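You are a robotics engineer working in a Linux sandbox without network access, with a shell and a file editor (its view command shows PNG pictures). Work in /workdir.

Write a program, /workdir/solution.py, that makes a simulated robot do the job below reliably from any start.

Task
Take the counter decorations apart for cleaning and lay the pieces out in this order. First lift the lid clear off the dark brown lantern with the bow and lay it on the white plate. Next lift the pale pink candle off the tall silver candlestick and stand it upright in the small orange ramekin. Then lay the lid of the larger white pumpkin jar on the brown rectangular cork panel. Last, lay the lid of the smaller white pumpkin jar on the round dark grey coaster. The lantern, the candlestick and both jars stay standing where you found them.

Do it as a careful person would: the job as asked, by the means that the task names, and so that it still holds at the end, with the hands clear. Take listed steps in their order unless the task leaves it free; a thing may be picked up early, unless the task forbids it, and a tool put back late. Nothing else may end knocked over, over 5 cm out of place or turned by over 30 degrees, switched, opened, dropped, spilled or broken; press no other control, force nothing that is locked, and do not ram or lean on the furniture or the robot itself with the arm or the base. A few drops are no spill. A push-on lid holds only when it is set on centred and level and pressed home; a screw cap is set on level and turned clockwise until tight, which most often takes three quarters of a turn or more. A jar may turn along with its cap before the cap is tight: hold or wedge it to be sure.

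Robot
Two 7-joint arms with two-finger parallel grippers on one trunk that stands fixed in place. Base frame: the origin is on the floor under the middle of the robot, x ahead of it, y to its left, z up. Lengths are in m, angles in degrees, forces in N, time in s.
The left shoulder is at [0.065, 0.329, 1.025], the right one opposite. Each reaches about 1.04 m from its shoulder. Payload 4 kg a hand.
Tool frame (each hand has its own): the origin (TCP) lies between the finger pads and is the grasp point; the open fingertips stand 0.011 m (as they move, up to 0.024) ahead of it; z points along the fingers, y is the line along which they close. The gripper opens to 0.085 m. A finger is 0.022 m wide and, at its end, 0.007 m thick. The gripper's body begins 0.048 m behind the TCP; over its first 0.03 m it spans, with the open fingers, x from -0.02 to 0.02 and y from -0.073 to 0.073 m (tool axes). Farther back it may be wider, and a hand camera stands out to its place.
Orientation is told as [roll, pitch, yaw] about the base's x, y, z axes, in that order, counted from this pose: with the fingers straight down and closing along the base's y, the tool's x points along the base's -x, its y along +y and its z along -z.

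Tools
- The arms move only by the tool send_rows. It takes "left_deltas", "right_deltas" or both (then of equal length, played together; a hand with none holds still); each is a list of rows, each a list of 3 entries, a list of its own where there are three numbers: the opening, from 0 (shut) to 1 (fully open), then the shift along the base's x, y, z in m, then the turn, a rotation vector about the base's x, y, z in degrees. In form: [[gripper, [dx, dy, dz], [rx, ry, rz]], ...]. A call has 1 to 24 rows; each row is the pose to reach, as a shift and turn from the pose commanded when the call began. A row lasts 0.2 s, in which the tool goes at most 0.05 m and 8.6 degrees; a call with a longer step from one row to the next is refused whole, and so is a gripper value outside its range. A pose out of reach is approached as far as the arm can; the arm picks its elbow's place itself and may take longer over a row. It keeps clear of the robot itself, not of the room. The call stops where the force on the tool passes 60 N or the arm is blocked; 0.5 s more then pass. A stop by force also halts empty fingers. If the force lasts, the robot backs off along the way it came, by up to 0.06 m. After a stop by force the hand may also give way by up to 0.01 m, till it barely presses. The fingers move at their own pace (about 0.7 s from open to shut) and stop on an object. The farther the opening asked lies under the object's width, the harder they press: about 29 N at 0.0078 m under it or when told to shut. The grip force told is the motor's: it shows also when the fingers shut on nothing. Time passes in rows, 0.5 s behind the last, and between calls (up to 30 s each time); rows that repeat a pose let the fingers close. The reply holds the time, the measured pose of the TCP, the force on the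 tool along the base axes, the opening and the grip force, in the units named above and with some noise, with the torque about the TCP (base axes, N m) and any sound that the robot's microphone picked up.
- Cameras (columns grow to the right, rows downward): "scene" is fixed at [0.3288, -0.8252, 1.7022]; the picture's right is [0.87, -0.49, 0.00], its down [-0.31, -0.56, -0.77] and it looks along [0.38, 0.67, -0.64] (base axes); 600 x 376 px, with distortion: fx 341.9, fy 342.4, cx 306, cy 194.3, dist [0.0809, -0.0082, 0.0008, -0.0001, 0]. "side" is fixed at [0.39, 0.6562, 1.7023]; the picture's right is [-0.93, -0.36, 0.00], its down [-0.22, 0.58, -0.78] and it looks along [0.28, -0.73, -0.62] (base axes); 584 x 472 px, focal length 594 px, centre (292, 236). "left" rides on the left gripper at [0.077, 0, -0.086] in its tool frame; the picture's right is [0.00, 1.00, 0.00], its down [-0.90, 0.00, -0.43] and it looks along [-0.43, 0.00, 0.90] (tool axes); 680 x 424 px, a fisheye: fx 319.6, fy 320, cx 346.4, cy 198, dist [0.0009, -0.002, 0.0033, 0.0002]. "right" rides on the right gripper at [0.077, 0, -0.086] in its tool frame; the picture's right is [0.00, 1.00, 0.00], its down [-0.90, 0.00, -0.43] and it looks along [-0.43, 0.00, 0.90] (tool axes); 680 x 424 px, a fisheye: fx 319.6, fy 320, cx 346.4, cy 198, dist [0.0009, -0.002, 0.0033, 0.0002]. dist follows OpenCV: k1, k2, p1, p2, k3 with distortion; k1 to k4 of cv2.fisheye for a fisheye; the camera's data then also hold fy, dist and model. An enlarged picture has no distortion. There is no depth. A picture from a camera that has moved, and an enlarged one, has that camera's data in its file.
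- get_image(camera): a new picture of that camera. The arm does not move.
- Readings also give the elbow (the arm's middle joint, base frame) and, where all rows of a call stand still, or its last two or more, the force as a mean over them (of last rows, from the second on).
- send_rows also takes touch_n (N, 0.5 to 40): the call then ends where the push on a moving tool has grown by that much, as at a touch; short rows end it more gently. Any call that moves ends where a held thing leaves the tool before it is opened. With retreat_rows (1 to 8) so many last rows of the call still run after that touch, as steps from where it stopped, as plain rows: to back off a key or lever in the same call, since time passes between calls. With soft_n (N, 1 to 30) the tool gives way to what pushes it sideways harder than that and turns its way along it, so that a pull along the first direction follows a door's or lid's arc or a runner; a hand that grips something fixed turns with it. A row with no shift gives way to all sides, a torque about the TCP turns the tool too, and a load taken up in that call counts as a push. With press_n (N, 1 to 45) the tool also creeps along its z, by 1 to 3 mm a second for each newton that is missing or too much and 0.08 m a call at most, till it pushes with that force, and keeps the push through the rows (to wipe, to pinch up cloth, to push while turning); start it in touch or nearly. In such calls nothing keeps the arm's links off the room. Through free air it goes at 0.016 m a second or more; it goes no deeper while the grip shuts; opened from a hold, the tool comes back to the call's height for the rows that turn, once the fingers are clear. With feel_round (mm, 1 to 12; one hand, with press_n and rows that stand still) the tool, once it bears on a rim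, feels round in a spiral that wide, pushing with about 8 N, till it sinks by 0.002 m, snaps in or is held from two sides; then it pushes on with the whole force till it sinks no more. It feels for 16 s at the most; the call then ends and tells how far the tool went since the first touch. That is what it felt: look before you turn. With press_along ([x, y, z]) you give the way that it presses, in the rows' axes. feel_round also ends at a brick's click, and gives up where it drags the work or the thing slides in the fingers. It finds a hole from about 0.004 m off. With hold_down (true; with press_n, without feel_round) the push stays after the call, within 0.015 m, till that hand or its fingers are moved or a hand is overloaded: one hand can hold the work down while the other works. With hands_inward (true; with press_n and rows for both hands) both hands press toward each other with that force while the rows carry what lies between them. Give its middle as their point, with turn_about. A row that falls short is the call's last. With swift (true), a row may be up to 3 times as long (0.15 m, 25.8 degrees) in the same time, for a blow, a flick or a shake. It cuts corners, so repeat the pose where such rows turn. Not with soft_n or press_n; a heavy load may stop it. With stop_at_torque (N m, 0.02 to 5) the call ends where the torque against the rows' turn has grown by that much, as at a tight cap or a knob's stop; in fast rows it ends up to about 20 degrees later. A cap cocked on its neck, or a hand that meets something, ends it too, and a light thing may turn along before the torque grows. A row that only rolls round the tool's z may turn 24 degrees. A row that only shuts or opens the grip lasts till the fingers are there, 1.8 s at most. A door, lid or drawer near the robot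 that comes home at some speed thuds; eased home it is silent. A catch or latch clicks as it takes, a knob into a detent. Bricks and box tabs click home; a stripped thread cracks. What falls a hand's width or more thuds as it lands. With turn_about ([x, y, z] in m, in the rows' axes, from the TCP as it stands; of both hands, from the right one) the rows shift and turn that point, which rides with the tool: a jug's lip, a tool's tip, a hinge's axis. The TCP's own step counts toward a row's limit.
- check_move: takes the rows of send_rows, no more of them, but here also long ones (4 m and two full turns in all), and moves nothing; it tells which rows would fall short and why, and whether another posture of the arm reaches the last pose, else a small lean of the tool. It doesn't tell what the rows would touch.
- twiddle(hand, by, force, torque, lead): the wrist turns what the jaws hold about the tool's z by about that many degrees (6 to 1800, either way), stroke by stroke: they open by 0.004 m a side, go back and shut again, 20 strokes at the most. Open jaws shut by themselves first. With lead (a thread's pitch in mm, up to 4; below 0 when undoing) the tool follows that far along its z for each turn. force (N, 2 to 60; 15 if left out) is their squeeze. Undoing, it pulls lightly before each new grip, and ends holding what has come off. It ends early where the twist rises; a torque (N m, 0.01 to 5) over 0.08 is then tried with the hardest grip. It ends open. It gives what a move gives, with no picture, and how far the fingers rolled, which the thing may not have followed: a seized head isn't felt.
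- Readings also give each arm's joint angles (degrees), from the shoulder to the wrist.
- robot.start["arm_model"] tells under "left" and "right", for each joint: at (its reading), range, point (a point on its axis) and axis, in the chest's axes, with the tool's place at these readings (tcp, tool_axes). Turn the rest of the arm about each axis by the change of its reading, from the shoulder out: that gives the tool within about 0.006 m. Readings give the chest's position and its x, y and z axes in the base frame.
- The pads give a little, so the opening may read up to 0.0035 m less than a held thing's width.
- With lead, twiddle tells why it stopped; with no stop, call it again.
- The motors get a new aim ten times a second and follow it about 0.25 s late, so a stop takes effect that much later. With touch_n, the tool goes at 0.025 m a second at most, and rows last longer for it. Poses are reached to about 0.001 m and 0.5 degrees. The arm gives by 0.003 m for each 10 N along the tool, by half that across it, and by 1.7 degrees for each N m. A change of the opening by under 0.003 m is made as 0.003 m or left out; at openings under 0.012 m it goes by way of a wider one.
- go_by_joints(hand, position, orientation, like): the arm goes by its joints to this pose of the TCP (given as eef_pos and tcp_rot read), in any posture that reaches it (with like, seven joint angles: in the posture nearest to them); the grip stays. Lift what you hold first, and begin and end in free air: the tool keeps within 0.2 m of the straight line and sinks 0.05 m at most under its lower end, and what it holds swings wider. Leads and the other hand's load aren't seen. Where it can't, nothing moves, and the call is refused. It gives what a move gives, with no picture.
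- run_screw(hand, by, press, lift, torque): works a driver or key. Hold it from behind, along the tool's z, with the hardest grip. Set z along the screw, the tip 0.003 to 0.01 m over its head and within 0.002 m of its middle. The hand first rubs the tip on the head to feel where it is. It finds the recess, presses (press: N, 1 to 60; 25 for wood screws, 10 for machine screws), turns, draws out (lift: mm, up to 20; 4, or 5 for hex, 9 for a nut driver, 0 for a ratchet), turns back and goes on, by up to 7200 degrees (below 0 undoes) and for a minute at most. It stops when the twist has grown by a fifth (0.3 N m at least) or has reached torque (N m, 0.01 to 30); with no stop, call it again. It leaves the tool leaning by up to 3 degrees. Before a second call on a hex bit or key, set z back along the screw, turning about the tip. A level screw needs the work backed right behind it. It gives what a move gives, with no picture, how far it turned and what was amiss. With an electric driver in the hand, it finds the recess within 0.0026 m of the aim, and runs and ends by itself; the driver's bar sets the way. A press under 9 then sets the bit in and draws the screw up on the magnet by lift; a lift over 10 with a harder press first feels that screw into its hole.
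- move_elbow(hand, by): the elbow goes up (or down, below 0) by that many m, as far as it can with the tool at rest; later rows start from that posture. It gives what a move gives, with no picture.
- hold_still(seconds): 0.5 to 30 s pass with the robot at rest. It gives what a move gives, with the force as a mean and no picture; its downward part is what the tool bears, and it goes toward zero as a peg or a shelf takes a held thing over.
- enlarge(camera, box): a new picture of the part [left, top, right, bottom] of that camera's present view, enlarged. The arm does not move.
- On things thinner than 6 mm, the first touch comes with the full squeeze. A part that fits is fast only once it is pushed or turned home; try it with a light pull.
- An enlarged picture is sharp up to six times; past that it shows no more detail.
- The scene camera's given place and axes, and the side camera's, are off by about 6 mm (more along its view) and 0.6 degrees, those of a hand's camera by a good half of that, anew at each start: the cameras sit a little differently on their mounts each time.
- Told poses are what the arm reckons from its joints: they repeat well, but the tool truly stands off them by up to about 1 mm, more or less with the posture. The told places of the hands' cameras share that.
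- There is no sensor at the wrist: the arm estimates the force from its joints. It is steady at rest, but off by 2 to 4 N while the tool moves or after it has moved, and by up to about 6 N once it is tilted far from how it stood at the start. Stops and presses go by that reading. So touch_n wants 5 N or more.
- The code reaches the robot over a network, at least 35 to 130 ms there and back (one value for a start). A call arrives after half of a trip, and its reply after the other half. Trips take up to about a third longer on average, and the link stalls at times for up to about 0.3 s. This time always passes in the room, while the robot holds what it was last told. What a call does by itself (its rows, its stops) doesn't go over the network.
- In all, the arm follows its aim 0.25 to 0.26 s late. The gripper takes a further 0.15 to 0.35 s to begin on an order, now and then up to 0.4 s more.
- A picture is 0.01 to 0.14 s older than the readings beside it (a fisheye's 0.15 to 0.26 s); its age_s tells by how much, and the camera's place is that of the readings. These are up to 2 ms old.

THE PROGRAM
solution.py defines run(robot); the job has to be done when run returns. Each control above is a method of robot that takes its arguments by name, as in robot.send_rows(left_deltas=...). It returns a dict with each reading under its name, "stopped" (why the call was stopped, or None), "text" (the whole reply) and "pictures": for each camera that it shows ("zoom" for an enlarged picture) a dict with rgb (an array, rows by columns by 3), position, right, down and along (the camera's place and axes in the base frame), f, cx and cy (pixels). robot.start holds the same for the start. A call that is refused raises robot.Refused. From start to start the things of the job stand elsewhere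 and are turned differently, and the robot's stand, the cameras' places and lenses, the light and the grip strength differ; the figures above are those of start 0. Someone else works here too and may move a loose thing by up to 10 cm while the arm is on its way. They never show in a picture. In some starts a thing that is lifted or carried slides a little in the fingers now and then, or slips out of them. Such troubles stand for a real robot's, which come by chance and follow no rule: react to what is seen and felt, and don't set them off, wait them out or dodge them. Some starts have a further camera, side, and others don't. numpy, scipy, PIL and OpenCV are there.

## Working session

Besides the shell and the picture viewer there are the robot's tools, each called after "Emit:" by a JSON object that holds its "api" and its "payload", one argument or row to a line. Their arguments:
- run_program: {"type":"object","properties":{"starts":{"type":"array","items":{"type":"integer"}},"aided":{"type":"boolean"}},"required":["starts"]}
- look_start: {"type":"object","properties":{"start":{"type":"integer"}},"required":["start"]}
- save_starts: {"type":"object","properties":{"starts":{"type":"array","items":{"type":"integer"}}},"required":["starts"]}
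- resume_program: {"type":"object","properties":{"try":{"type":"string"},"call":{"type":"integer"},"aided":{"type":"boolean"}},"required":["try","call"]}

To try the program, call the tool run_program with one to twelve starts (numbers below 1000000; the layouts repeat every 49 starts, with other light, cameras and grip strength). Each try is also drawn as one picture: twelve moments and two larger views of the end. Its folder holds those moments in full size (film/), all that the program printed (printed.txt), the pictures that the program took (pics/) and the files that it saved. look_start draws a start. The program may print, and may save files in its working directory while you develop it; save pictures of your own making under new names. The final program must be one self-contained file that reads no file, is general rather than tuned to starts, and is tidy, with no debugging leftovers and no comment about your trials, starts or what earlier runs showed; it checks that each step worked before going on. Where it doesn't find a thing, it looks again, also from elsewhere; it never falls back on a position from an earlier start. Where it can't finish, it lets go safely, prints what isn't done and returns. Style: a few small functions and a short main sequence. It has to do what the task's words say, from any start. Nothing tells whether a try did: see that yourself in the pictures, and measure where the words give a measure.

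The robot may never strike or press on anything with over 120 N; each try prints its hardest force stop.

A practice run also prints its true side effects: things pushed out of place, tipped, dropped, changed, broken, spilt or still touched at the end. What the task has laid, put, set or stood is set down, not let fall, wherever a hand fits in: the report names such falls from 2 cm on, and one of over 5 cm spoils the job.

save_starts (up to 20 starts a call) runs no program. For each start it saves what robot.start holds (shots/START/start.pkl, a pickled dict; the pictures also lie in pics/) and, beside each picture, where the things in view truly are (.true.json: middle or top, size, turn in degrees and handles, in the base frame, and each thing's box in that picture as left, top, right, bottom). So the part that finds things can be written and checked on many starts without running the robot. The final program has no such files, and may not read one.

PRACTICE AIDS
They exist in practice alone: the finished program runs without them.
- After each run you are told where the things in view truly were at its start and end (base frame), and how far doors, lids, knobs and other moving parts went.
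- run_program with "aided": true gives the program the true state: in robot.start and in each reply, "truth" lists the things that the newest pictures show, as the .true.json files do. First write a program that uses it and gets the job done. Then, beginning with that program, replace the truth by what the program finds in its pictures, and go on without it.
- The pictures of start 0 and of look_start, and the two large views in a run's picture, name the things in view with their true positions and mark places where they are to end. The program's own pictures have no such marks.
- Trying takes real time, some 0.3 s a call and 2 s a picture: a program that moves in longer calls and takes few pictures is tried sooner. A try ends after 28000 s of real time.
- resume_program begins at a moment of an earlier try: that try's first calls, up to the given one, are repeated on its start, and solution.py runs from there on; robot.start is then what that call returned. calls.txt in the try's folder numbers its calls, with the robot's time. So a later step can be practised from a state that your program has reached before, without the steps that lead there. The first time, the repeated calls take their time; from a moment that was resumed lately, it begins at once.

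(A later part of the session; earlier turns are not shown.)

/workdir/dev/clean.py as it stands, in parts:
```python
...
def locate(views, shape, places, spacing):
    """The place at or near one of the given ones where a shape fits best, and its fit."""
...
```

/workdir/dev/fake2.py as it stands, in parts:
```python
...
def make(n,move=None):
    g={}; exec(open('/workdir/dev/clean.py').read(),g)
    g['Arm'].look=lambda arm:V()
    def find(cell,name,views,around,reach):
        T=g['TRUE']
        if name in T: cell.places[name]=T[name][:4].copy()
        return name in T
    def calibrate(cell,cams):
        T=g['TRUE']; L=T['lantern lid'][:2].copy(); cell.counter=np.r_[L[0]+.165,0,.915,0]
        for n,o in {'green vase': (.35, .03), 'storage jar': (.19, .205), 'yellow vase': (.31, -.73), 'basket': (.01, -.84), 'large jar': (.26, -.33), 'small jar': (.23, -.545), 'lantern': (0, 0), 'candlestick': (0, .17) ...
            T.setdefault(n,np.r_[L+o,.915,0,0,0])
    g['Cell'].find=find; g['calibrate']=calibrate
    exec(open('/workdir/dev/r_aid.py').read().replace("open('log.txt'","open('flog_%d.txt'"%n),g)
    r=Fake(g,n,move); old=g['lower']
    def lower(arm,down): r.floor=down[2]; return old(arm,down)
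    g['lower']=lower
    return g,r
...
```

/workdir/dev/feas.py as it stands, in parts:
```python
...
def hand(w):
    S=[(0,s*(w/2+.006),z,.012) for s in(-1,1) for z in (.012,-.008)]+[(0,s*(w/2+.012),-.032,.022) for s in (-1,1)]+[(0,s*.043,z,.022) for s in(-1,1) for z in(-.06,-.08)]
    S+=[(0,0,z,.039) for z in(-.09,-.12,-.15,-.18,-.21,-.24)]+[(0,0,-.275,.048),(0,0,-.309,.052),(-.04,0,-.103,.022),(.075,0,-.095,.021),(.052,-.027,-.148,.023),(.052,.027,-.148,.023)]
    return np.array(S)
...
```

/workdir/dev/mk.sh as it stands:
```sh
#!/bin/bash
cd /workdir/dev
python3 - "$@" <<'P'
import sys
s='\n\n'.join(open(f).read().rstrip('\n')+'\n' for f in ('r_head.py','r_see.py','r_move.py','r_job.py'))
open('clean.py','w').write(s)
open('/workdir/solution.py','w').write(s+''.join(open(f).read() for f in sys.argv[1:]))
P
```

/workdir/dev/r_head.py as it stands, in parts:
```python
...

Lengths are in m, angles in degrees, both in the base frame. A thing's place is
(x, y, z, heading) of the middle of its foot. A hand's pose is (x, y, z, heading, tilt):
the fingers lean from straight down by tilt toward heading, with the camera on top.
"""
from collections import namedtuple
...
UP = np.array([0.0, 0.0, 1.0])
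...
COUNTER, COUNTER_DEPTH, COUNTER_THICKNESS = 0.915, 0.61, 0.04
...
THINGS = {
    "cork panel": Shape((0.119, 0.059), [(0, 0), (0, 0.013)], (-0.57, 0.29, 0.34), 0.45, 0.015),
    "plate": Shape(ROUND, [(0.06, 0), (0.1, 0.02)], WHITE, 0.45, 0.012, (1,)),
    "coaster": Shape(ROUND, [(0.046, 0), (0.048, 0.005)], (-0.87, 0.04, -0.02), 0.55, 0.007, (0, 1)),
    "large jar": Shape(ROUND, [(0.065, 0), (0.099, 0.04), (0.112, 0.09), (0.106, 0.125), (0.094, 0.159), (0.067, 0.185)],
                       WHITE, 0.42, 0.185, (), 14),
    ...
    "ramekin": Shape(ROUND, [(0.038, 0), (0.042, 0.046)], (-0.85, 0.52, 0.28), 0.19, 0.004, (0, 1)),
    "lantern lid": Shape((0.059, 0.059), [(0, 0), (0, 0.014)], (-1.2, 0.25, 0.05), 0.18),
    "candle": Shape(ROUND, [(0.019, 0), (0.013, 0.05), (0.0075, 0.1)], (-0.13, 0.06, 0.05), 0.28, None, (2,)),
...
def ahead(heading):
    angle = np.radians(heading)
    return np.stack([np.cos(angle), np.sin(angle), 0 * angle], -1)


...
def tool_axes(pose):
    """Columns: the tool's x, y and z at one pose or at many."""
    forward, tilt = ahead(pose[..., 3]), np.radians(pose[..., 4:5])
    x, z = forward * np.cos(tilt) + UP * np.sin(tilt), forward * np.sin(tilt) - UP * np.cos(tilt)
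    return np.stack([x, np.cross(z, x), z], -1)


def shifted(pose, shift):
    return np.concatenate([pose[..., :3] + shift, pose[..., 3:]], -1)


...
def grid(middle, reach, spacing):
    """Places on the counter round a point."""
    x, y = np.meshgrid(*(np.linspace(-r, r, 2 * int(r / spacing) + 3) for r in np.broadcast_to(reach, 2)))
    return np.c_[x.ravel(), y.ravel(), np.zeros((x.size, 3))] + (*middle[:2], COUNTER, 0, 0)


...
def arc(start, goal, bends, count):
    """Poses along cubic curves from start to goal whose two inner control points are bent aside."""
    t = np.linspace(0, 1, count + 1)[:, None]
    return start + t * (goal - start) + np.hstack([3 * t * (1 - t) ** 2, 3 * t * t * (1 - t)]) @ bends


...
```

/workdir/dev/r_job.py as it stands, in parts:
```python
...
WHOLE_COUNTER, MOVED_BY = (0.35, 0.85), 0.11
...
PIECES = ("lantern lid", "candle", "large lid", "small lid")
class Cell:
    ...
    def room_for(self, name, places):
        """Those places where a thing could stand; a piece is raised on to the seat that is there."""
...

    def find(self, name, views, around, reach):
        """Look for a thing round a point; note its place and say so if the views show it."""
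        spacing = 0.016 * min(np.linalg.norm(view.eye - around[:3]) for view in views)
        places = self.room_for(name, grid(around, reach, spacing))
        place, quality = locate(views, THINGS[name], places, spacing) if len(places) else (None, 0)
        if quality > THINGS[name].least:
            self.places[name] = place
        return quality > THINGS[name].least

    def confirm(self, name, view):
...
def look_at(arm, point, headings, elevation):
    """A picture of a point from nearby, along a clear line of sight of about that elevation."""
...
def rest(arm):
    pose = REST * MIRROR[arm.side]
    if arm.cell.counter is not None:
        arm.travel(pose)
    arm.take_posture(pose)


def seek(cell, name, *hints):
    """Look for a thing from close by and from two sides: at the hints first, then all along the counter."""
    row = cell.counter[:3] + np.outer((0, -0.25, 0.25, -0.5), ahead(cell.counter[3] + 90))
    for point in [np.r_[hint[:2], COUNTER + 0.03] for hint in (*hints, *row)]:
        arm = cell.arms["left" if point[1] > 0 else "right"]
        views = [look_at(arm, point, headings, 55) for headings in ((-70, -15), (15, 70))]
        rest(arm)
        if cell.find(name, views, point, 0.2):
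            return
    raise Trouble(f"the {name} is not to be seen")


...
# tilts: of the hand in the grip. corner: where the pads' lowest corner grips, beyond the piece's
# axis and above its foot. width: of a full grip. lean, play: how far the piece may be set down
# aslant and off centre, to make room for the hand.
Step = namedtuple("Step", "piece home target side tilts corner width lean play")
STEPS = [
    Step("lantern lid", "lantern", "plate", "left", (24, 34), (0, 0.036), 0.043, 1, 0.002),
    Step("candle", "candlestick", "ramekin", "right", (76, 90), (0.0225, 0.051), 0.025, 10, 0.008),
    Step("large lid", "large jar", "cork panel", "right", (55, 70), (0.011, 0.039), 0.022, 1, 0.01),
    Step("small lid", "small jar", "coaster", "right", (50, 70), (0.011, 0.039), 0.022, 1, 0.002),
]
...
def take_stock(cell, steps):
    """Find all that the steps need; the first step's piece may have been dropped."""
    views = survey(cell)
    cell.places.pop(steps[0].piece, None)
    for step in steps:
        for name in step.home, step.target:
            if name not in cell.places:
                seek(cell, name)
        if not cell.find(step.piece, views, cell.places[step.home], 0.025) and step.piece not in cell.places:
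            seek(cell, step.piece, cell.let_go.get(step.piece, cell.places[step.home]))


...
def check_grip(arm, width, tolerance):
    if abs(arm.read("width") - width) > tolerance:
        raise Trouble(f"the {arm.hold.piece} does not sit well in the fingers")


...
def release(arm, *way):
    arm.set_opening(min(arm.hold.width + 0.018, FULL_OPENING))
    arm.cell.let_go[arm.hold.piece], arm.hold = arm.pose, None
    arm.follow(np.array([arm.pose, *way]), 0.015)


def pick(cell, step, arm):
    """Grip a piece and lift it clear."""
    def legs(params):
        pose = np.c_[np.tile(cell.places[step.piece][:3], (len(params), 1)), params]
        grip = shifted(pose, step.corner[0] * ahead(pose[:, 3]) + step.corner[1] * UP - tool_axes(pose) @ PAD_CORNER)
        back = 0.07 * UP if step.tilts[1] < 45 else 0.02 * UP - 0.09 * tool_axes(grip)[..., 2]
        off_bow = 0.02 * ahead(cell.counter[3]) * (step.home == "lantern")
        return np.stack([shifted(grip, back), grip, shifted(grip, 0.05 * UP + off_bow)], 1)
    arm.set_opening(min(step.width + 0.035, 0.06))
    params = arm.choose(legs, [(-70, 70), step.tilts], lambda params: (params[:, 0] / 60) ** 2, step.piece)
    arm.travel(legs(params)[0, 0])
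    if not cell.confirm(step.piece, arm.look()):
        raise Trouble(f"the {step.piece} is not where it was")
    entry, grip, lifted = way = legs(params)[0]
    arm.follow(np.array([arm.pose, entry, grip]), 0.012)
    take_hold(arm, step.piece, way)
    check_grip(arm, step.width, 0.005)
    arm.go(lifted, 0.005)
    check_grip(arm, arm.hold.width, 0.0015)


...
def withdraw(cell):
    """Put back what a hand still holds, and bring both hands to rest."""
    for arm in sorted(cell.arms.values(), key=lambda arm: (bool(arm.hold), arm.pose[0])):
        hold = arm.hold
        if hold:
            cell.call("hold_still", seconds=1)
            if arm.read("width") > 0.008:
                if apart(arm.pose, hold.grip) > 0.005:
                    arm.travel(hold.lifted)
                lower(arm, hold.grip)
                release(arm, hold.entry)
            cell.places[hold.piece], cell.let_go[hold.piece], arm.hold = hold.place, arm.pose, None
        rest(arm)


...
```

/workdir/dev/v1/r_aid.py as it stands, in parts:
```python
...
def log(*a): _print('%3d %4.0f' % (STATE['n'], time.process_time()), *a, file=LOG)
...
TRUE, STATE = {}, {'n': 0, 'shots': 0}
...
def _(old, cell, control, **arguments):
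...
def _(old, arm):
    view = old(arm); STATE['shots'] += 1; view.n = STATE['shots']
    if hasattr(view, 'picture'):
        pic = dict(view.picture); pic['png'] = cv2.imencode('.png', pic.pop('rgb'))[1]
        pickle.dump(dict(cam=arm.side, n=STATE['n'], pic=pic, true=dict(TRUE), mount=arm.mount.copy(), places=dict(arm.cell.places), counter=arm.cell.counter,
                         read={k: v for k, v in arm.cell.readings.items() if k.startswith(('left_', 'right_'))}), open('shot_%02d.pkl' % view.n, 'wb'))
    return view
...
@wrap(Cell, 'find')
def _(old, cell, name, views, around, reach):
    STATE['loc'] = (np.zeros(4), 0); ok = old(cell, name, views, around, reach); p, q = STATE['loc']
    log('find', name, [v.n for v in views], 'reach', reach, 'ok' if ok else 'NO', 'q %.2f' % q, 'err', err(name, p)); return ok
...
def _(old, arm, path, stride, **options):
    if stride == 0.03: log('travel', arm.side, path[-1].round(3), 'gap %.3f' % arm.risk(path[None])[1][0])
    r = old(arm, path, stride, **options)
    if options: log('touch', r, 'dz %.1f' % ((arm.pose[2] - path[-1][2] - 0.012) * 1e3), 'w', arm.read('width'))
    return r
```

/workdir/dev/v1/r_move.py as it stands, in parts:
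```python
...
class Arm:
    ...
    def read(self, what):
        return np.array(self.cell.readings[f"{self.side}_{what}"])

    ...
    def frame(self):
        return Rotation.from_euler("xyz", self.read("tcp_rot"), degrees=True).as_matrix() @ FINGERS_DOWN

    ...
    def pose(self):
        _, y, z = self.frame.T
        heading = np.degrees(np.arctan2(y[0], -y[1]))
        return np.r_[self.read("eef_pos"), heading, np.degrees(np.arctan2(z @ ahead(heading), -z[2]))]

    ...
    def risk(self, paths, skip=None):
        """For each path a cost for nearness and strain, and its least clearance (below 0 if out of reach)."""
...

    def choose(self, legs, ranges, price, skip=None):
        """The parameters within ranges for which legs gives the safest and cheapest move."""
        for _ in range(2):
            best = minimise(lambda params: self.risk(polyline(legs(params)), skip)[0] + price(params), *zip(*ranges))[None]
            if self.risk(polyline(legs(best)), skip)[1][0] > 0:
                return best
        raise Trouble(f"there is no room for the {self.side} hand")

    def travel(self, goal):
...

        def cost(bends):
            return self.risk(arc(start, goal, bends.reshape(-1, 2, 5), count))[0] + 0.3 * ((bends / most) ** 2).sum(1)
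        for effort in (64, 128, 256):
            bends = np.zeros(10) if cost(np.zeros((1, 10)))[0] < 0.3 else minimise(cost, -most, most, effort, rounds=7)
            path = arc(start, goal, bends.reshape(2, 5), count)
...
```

```bash
cd /workdir/dev && python3 - <<'P'
import re
def sub(f,a,b,n=1):
    s=open(f).read(); assert s.count(a)>=1,(f,a); open(f,'w').write(s.replace(a,b) if n==0 else s.replace(a,b,n))
sub('r_head.py','''Lengths are in m, angles in degrees, both in the base frame. A thing's place is
(x, y, z, heading) of the middle of its foot. A hand's pose is (x, y, z, heading, tilt):
the fingers lean from straight down by tilt toward heading, with the camera on top.''',
'''Lengths are in m, angles in degrees, both in the base frame. A thing's place is
(x, y, z, heading, lean): the middle of its foot, and how far it leans toward heading.
A hand's pose is (x, y, z, heading, tilt): the fingers swing from straight down by tilt
toward heading, with the camera on top.''')
sub('r_head.py','(-1.2, 0.25, 0.05), 0.18)','(-1.2, 0.25, 0.05), 0.19)')
sub('r_move.py','''        def cost(bends):
            return self.risk(arc(start, goal, bends.reshape(-1, 2, 5), count))[0] + 0.3 * ((bends / most) ** 2).sum(1)
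''','''        def cost(bends):
            paths = arc(start, goal, bends.reshape(-1, 2, 5), count)
            return self.risk(paths)[0] + 0.3 * ((bends / most) ** 2).sum(1) + (self.exposure(paths) if self.hold else 0)
''')
sub('r_move.py','''    def choose(self''','''    def exposure(self, paths):
        """For each path a cost for carrying a piece far, high, or near the counter's edge."""
        feet = paths[..., :3] + tool_axes(paths) @ self.hold.foot
        inward = COUNTER_DEPTH / 2 + (feet - self.cell.counter[:3]) @ ahead(self.cell.counter[3])
        danger = 15 * (feet[..., 2] - COUNTER) + 30 * np.exp(-inward / 0.05)
        return (danger[:, 1:] * np.linalg.norm(np.diff(feet, axis=1), axis=2)).sum(1)

    def choose(self''')
sub('r_job.py','''    def find(self, name, views, around, reach):
        """Look for a thing round a point; note its place and say so if the views show it."""
        spacing = 0.016 * min(np.linalg.norm(view.eye - around[:3]) for view in views)
        places = self.room_for(name, grid(around, reach, spacing))
        place, quality = locate(views, THINGS[name], places, spacing) if len(places) else (None, 0)
        if quality > THINGS[name].least:
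            self.places[name] = place
        return quality > THINGS[name].least
''','''    def guess(self, name, views, around, reach):
        """The likeliest place of a thing round a point, and its fit as a share of the least needed."""
        spacing = 0.016 * min(np.linalg.norm(view.eye - around[:3]) for view in views)
        places = self.room_for(name, grid(around, reach, spacing))
        place, quality = locate(views, THINGS[name], places, spacing) if len(places) else (around, 0)
        return place, quality / THINGS[name].least

    def find(self, name, views, around, reach, needed=1):
        """Look for a thing round a point; note its place and say so if the views show it."""
        place, share = self.guess(name, views, around, reach)
        if share > needed:
            self.places[name] = place
        return share > needed
''')
sub('r_job.py','''def seek(cell, name, *hints):
    """Look for a thing from close by and from two sides: at the hints first, then all along the counter."""
    row = cell.counter[:3] + np.outer((0, -0.25, 0.25, -0.5), ahead(cell.counter[3] + 90))
    for point in [np.r_[hint[:2], COUNTER + 0.03] for hint in (*hints, *row)]:
        arm = cell.arms["left" if point[1] > 0 else "right"]
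        views = [look_at(arm, point, headings, 55) for headings in ((-70, -15), (15, 70))]
        rest(arm)
        if cell.find(name, views, point, 0.2):
            return
''','''def seek(cell, name, overview, *hints):
    """Look for a thing from close by and from two sides: at likely spots first, then all along the counter."""
    row = cell.counter[:3] + np.outer((0, -0.25, 0.25, -0.5), ahead(cell.counter[3] + 90))
    for spot in cell.guess(name, overview, cell.counter, WHOLE_COUNTER)[0], *hints, *row:
        arm = cell.arms["left" if spot[1] > 0 else "right"]
        views = [look_at(arm, spot[:3] + 0.03 * UP, headings, 55) for headings in ((-70, -15), (15, 70))]
        rest(arm)
        if cell.find(name, views, spot, 0.22, needed=1.4 if name in PIECES else 1):
            return
''')
sub('r_job.py','''                seek(cell, name)
        if not cell.find(step.piece, views, cell.places[step.home], 0.025) and step.piece not in cell.places:
            seek(cell, step.piece, cell.let_go.get(step.piece, cell.places[step.home]))
''','''                seek(cell, name, views)
        seat = shifted(cell.places[step.home], THINGS[step.home].seat * UP)
        if not cell.find(step.piece, views, seat, 0.025) and step.piece not in cell.places:
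            seek(cell, step.piece, views, seat, cell.let_go.get(step.piece, cell.places[step.target]))
''')
sub('r_job.py','''    arm.cell.let_go[arm.hold.piece], arm.hold = arm.pose, None
''','''    arm.hold = None
''')
sub('r_job.py','''            cell.places[hold.piece], cell.let_go[hold.piece], arm.hold = hold.place, arm.pose, None
''','''            cell.places[hold.piece], cell.let_go[hold.piece], arm.hold = hold.place, np.r_[arm.pose[:2], COUNTER], None
''')
sub('r_job.py','''# axis and above its foot. width: of a full grip. lean, play: how far the piece may be set down
# aslant and off centre, to make room for the hand.
Step = namedtuple("Step", "piece home target side tilts corner width lean play")''','''# axis and above its foot. width: of a full grip; give: by how much it may change in lifting.
# lean, play: how far the piece may be set down aslant and off centre, to make room for the hand.
Step = namedtuple("Step", "piece home target side tilts corner width give lean play")''')
sub('r_job.py','0.043, 1, 0.002','0.043, 0.0015, 1, 0.002')
sub('r_job.py','0.025, 10, 0.008','0.025, 0.0015, 10, 0.008')
sub('r_job.py','0.022, 1, 0.01','0.022, 0.004, 1, 0.01')
sub('r_job.py','0.022, 1, 0.002','0.022, 0.004, 1, 0.002')
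sub('r_job.py','check_grip(arm, arm.hold.width, 0.0015)','check_grip(arm, arm.hold.width, step.give)')
sub('r_aid.py','''def _(old, cell, name, views, around, reach):
    STATE['loc'] = (np.zeros(4), 0); ok = old(cell, name, views, around, reach)''','''def _(old, cell, name, views, around, reach, needed=1):
    STATE['loc'] = (np.zeros(5), 0); ok = old(cell, name, views, around, reach, needed)''')
sub('r_aid.py',"log('travel', arm.side, path[-1].round(3), 'gap %.3f' % arm.risk(path[None])[1][0])","log('travel', arm.side, path[-1].round(3), 'minx %.2f maxz %.2f' % (path[:, 0].min(), path[:, 2].max()) if arm.hold else '', 'gap %.3f' % arm.risk(path[None])[1][0])")
sub('fake2.py','''    def find(cell,name,views,around,reach):
        T=g['TRUE']
        if name in T: cell.places[name]=T[name][:4].copy()''','''    def find(cell,name,views,around,reach,needed=1):
        T=g['TRUE']
        if name in T: cell.places[name]=np.r_[T[name][:4],0]''')
sub('fake2.py','0,.915,0]','0,.915,0,0]')
P
./mk.sh r_aid.py && (python3 fake2.py 0 2 14 & python3 fake2.py 3 13 21; wait); grep -h minx flog_{0,2,14,3,13,21}.txt | sed -E 's/ +/ /g'
```

```text
== start 3 25s [0.012, 0.015, 0.017, 0.02, 0.023]
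== start 0 26s [0.011, 0.015, 0.017, 0.02, 0.023]
== start 13 21s [0.01, 0.015, 0.017, 0.02, 0.023]
== start 2 21s [0.011, 0.015, 0.017, 0.02, 0.023]
== start 14 20s [0.011, 0.015, 0.017, 0.02, 0.023]
== start 21 23s [0.01, 0.011, 0.017, 0.02, 0.023]
 17 3 travel left [ 0.647 -0.07 1.158 -6.788 27.793] minx 0.64 maxz 1.24 gap 0.017
 33 7 travel right [ 0.849 0.136 1.162 55.568 75.974] minx 0.67 maxz 1.33 gap 0.037
 51 13 travel right [ 0.651 -0.28 1.15 -24.708 70.024] minx 0.65 maxz 1.21 gap 0.033
 67 21 travel right [ 0.54 -0.494 1.129 16.089 67.448] minx 0.54 maxz 1.19 gap 0.030
 17 28 travel left [ 0.645 0.03 1.158 -0.81 25.836] minx 0.64 maxz 1.24 gap 0.017
 34 31 travel right [ 0.815 0.187 1.171 71.625 85.662] minx 0.67 maxz 1.33 gap 0.046
 52 37 travel right [ 0.66 -0.158 1.15 -13.567 69.981] minx 0.66 maxz 1.21 gap 0.032
 68 43 travel right [ 0.697 -0.338 1.134 -3.045 67.105] minx 0.70 maxz 1.19 gap 0.045
 17 49 travel left [ 0.611 -0.017 1.158 1.905 26.523] minx 0.61 maxz 1.25 gap 0.017
 33 53 travel right [ 0.816 0.109 1.173 63.164 82.233] minx 0.67 maxz 1.33 gap 0.048
 51 58 travel right [ 0.608 -0.225 1.15 -27.617 70.054] minx 0.61 maxz 1.21 gap 0.034
 67 65 travel right [ 0.644 -0.407 1.126 -26.564 67.811] minx 0.64 maxz 1.20 gap 0.045
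 17 3 travel left [ 0.598 -0.02 1.158 -2.02 24.035] minx 0.60 maxz 1.25 gap 0.017
 33 7 travel right [ 0.792 0.107 1.173 35.025 75.262] minx 0.62 maxz 1.33 gap 0.048
 50 14 travel right [ 0.607 -0.205 1.15 -24.443 70.026] minx 0.61 maxz 1.21 gap 0.035
 66 20 travel right [ 0.557 -0.363 1.135 33.781 66.182] minx 0.56 maxz 1.20 gap 0.044
 17 27 travel left [ 0.602 -0.011 1.158 -0.485 26.446] minx 0.60 maxz 1.24 gap 0.017
 33 30 travel right [ 0.805 0.135 1.146 73.078 86.119] minx 0.67 maxz 1.33 gap 0.044
 50 35 travel right [ 0.661 -0.206 1.15 -22.343 70.038] minx 0.66 maxz 1.21 gap 0.035
 66 41 travel right [ 0.68 -0.364 1.133 13.163 67.846] minx 0.68 maxz 1.19 gap 0.047
 17 48 travel left [ 0.598 -0.02 1.158 -2.02 24.035] minx 0.60 maxz 1.25 gap 0.017
 33 52 travel right [ 0.913 0.06 1.174 -0.045 73.803] minx 0.62 maxz 1.33 gap 0.037
 51 58 travel right [ 0.614 -0.208 1.15 -24.696 70.002] minx 0.61 maxz 1.21 gap 0.035
 67 64 travel right [ 0.543 -0.359 1.132 38.359 66.274] minx 0.54 maxz 1.19 gap 0.046
```

```bash
cd /workdir/dev && ./mk.sh && cmp clean.py /workdir/solution.py && wc -l /workdir/solution.py
```

```text
798 /workdir/solution.py
```

Emit:
{"api": "run_program", "payload": {
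  "starts": [15]
}}

```text
start 15: the program ran to its end; ended at 308 s after 134 calls; force stops 0; side effects: none; picture: runs/028_start15/film.png
truly, at the start (base frame, m): lantern lid middle [0.62, 0.2, 1.154], turned -90.0 degrees; side plate middle [0.6, -0.02, 0.925], turned -90.0 degrees; mauve cone candle middle [0.62, 0.37, 1.265], turned -90.0 degrees; orange ramekin middle [0.785, 0.23, 0.938], turned -78.0 degrees; large pumpkin jar lid middle [0.88, -0.13, 1.131], turned -90.0 degrees; blistered cork panel middle [0.62, -0.21, 0.922], turned 0.0 degrees; small pumpkin jar lid middle [0.85, -0.345, 1.111], turned -90.0 degrees; slate coaster middle [0.581, -0.376, 0.918], turned 66.0 degrees; silver candlestick middle [0.62, 0.37, 1.065], turned -90.0 degrees; brown candle lantern middle [0.612, 0.2, 1.057], turned -90.0 degrees; sewing basket lid middle [0.629, -0.64, 1.094], turned to -0.0 degrees (shut 0.0, open 100.0); home catalogue middle [0.618, 0.643, 0.991], turned -96.0 degrees; home catalogue middle [0.619, 0.624, 0.952], turned -86.0 degrees; home catalogue middle [0.63, 0.633, 0.979], turned -90.0 degrees; home catalogue middle [0.632, 0.626, 0.967], turned -89.0 degrees; wicker sewing basket middle [0.63, -0.64, 0.997], turned -90.0 degrees
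truly, at the end (base frame, m): lantern lid middle [0.598, -0.02, 0.952], turned -92.0 degrees; side plate middle [0.6, -0.02, 0.925], turned -90.0 degrees; mauve cone candle middle [0.789, 0.229, 0.969], turned -56.0 degrees; orange ramekin middle [0.785, 0.23, 0.938], turned -78.0 degrees; large pumpkin jar lid middle [0.626, -0.209, 0.961], turned -108.0 degrees; blistered cork panel middle [0.62, -0.21, 0.922], turned 0.0 degrees; small pumpkin jar lid middle [0.583, -0.369, 0.953], turned -51.0 degrees; slate coaster middle [0.581, -0.376, 0.918], turned 66.0 degrees; silver candlestick middle [0.62, 0.37, 1.065], turned -90.0 degrees
truly, parts that move: sewing basket lid turns from 0 (shut) to 100 (open) degrees: -0 at the start, -0 to -0 on the way, -0 at the end; baking cabinet top drawer slides from 0 (shut) to 420 (open) mm: 0 at the start, 0 to 0 on the way, 0 at the end; china cupboard right door turns from 0 (shut) to 100 (open) degrees: 0 at the start, 0 to 0 on the way, 0 at the end
```

```bash
cd /workdir/dev && mkdir -p v2 && cp r_*.py clean.py v2/ && ./mk.sh r_aid.py
```

```text
(no output)
```

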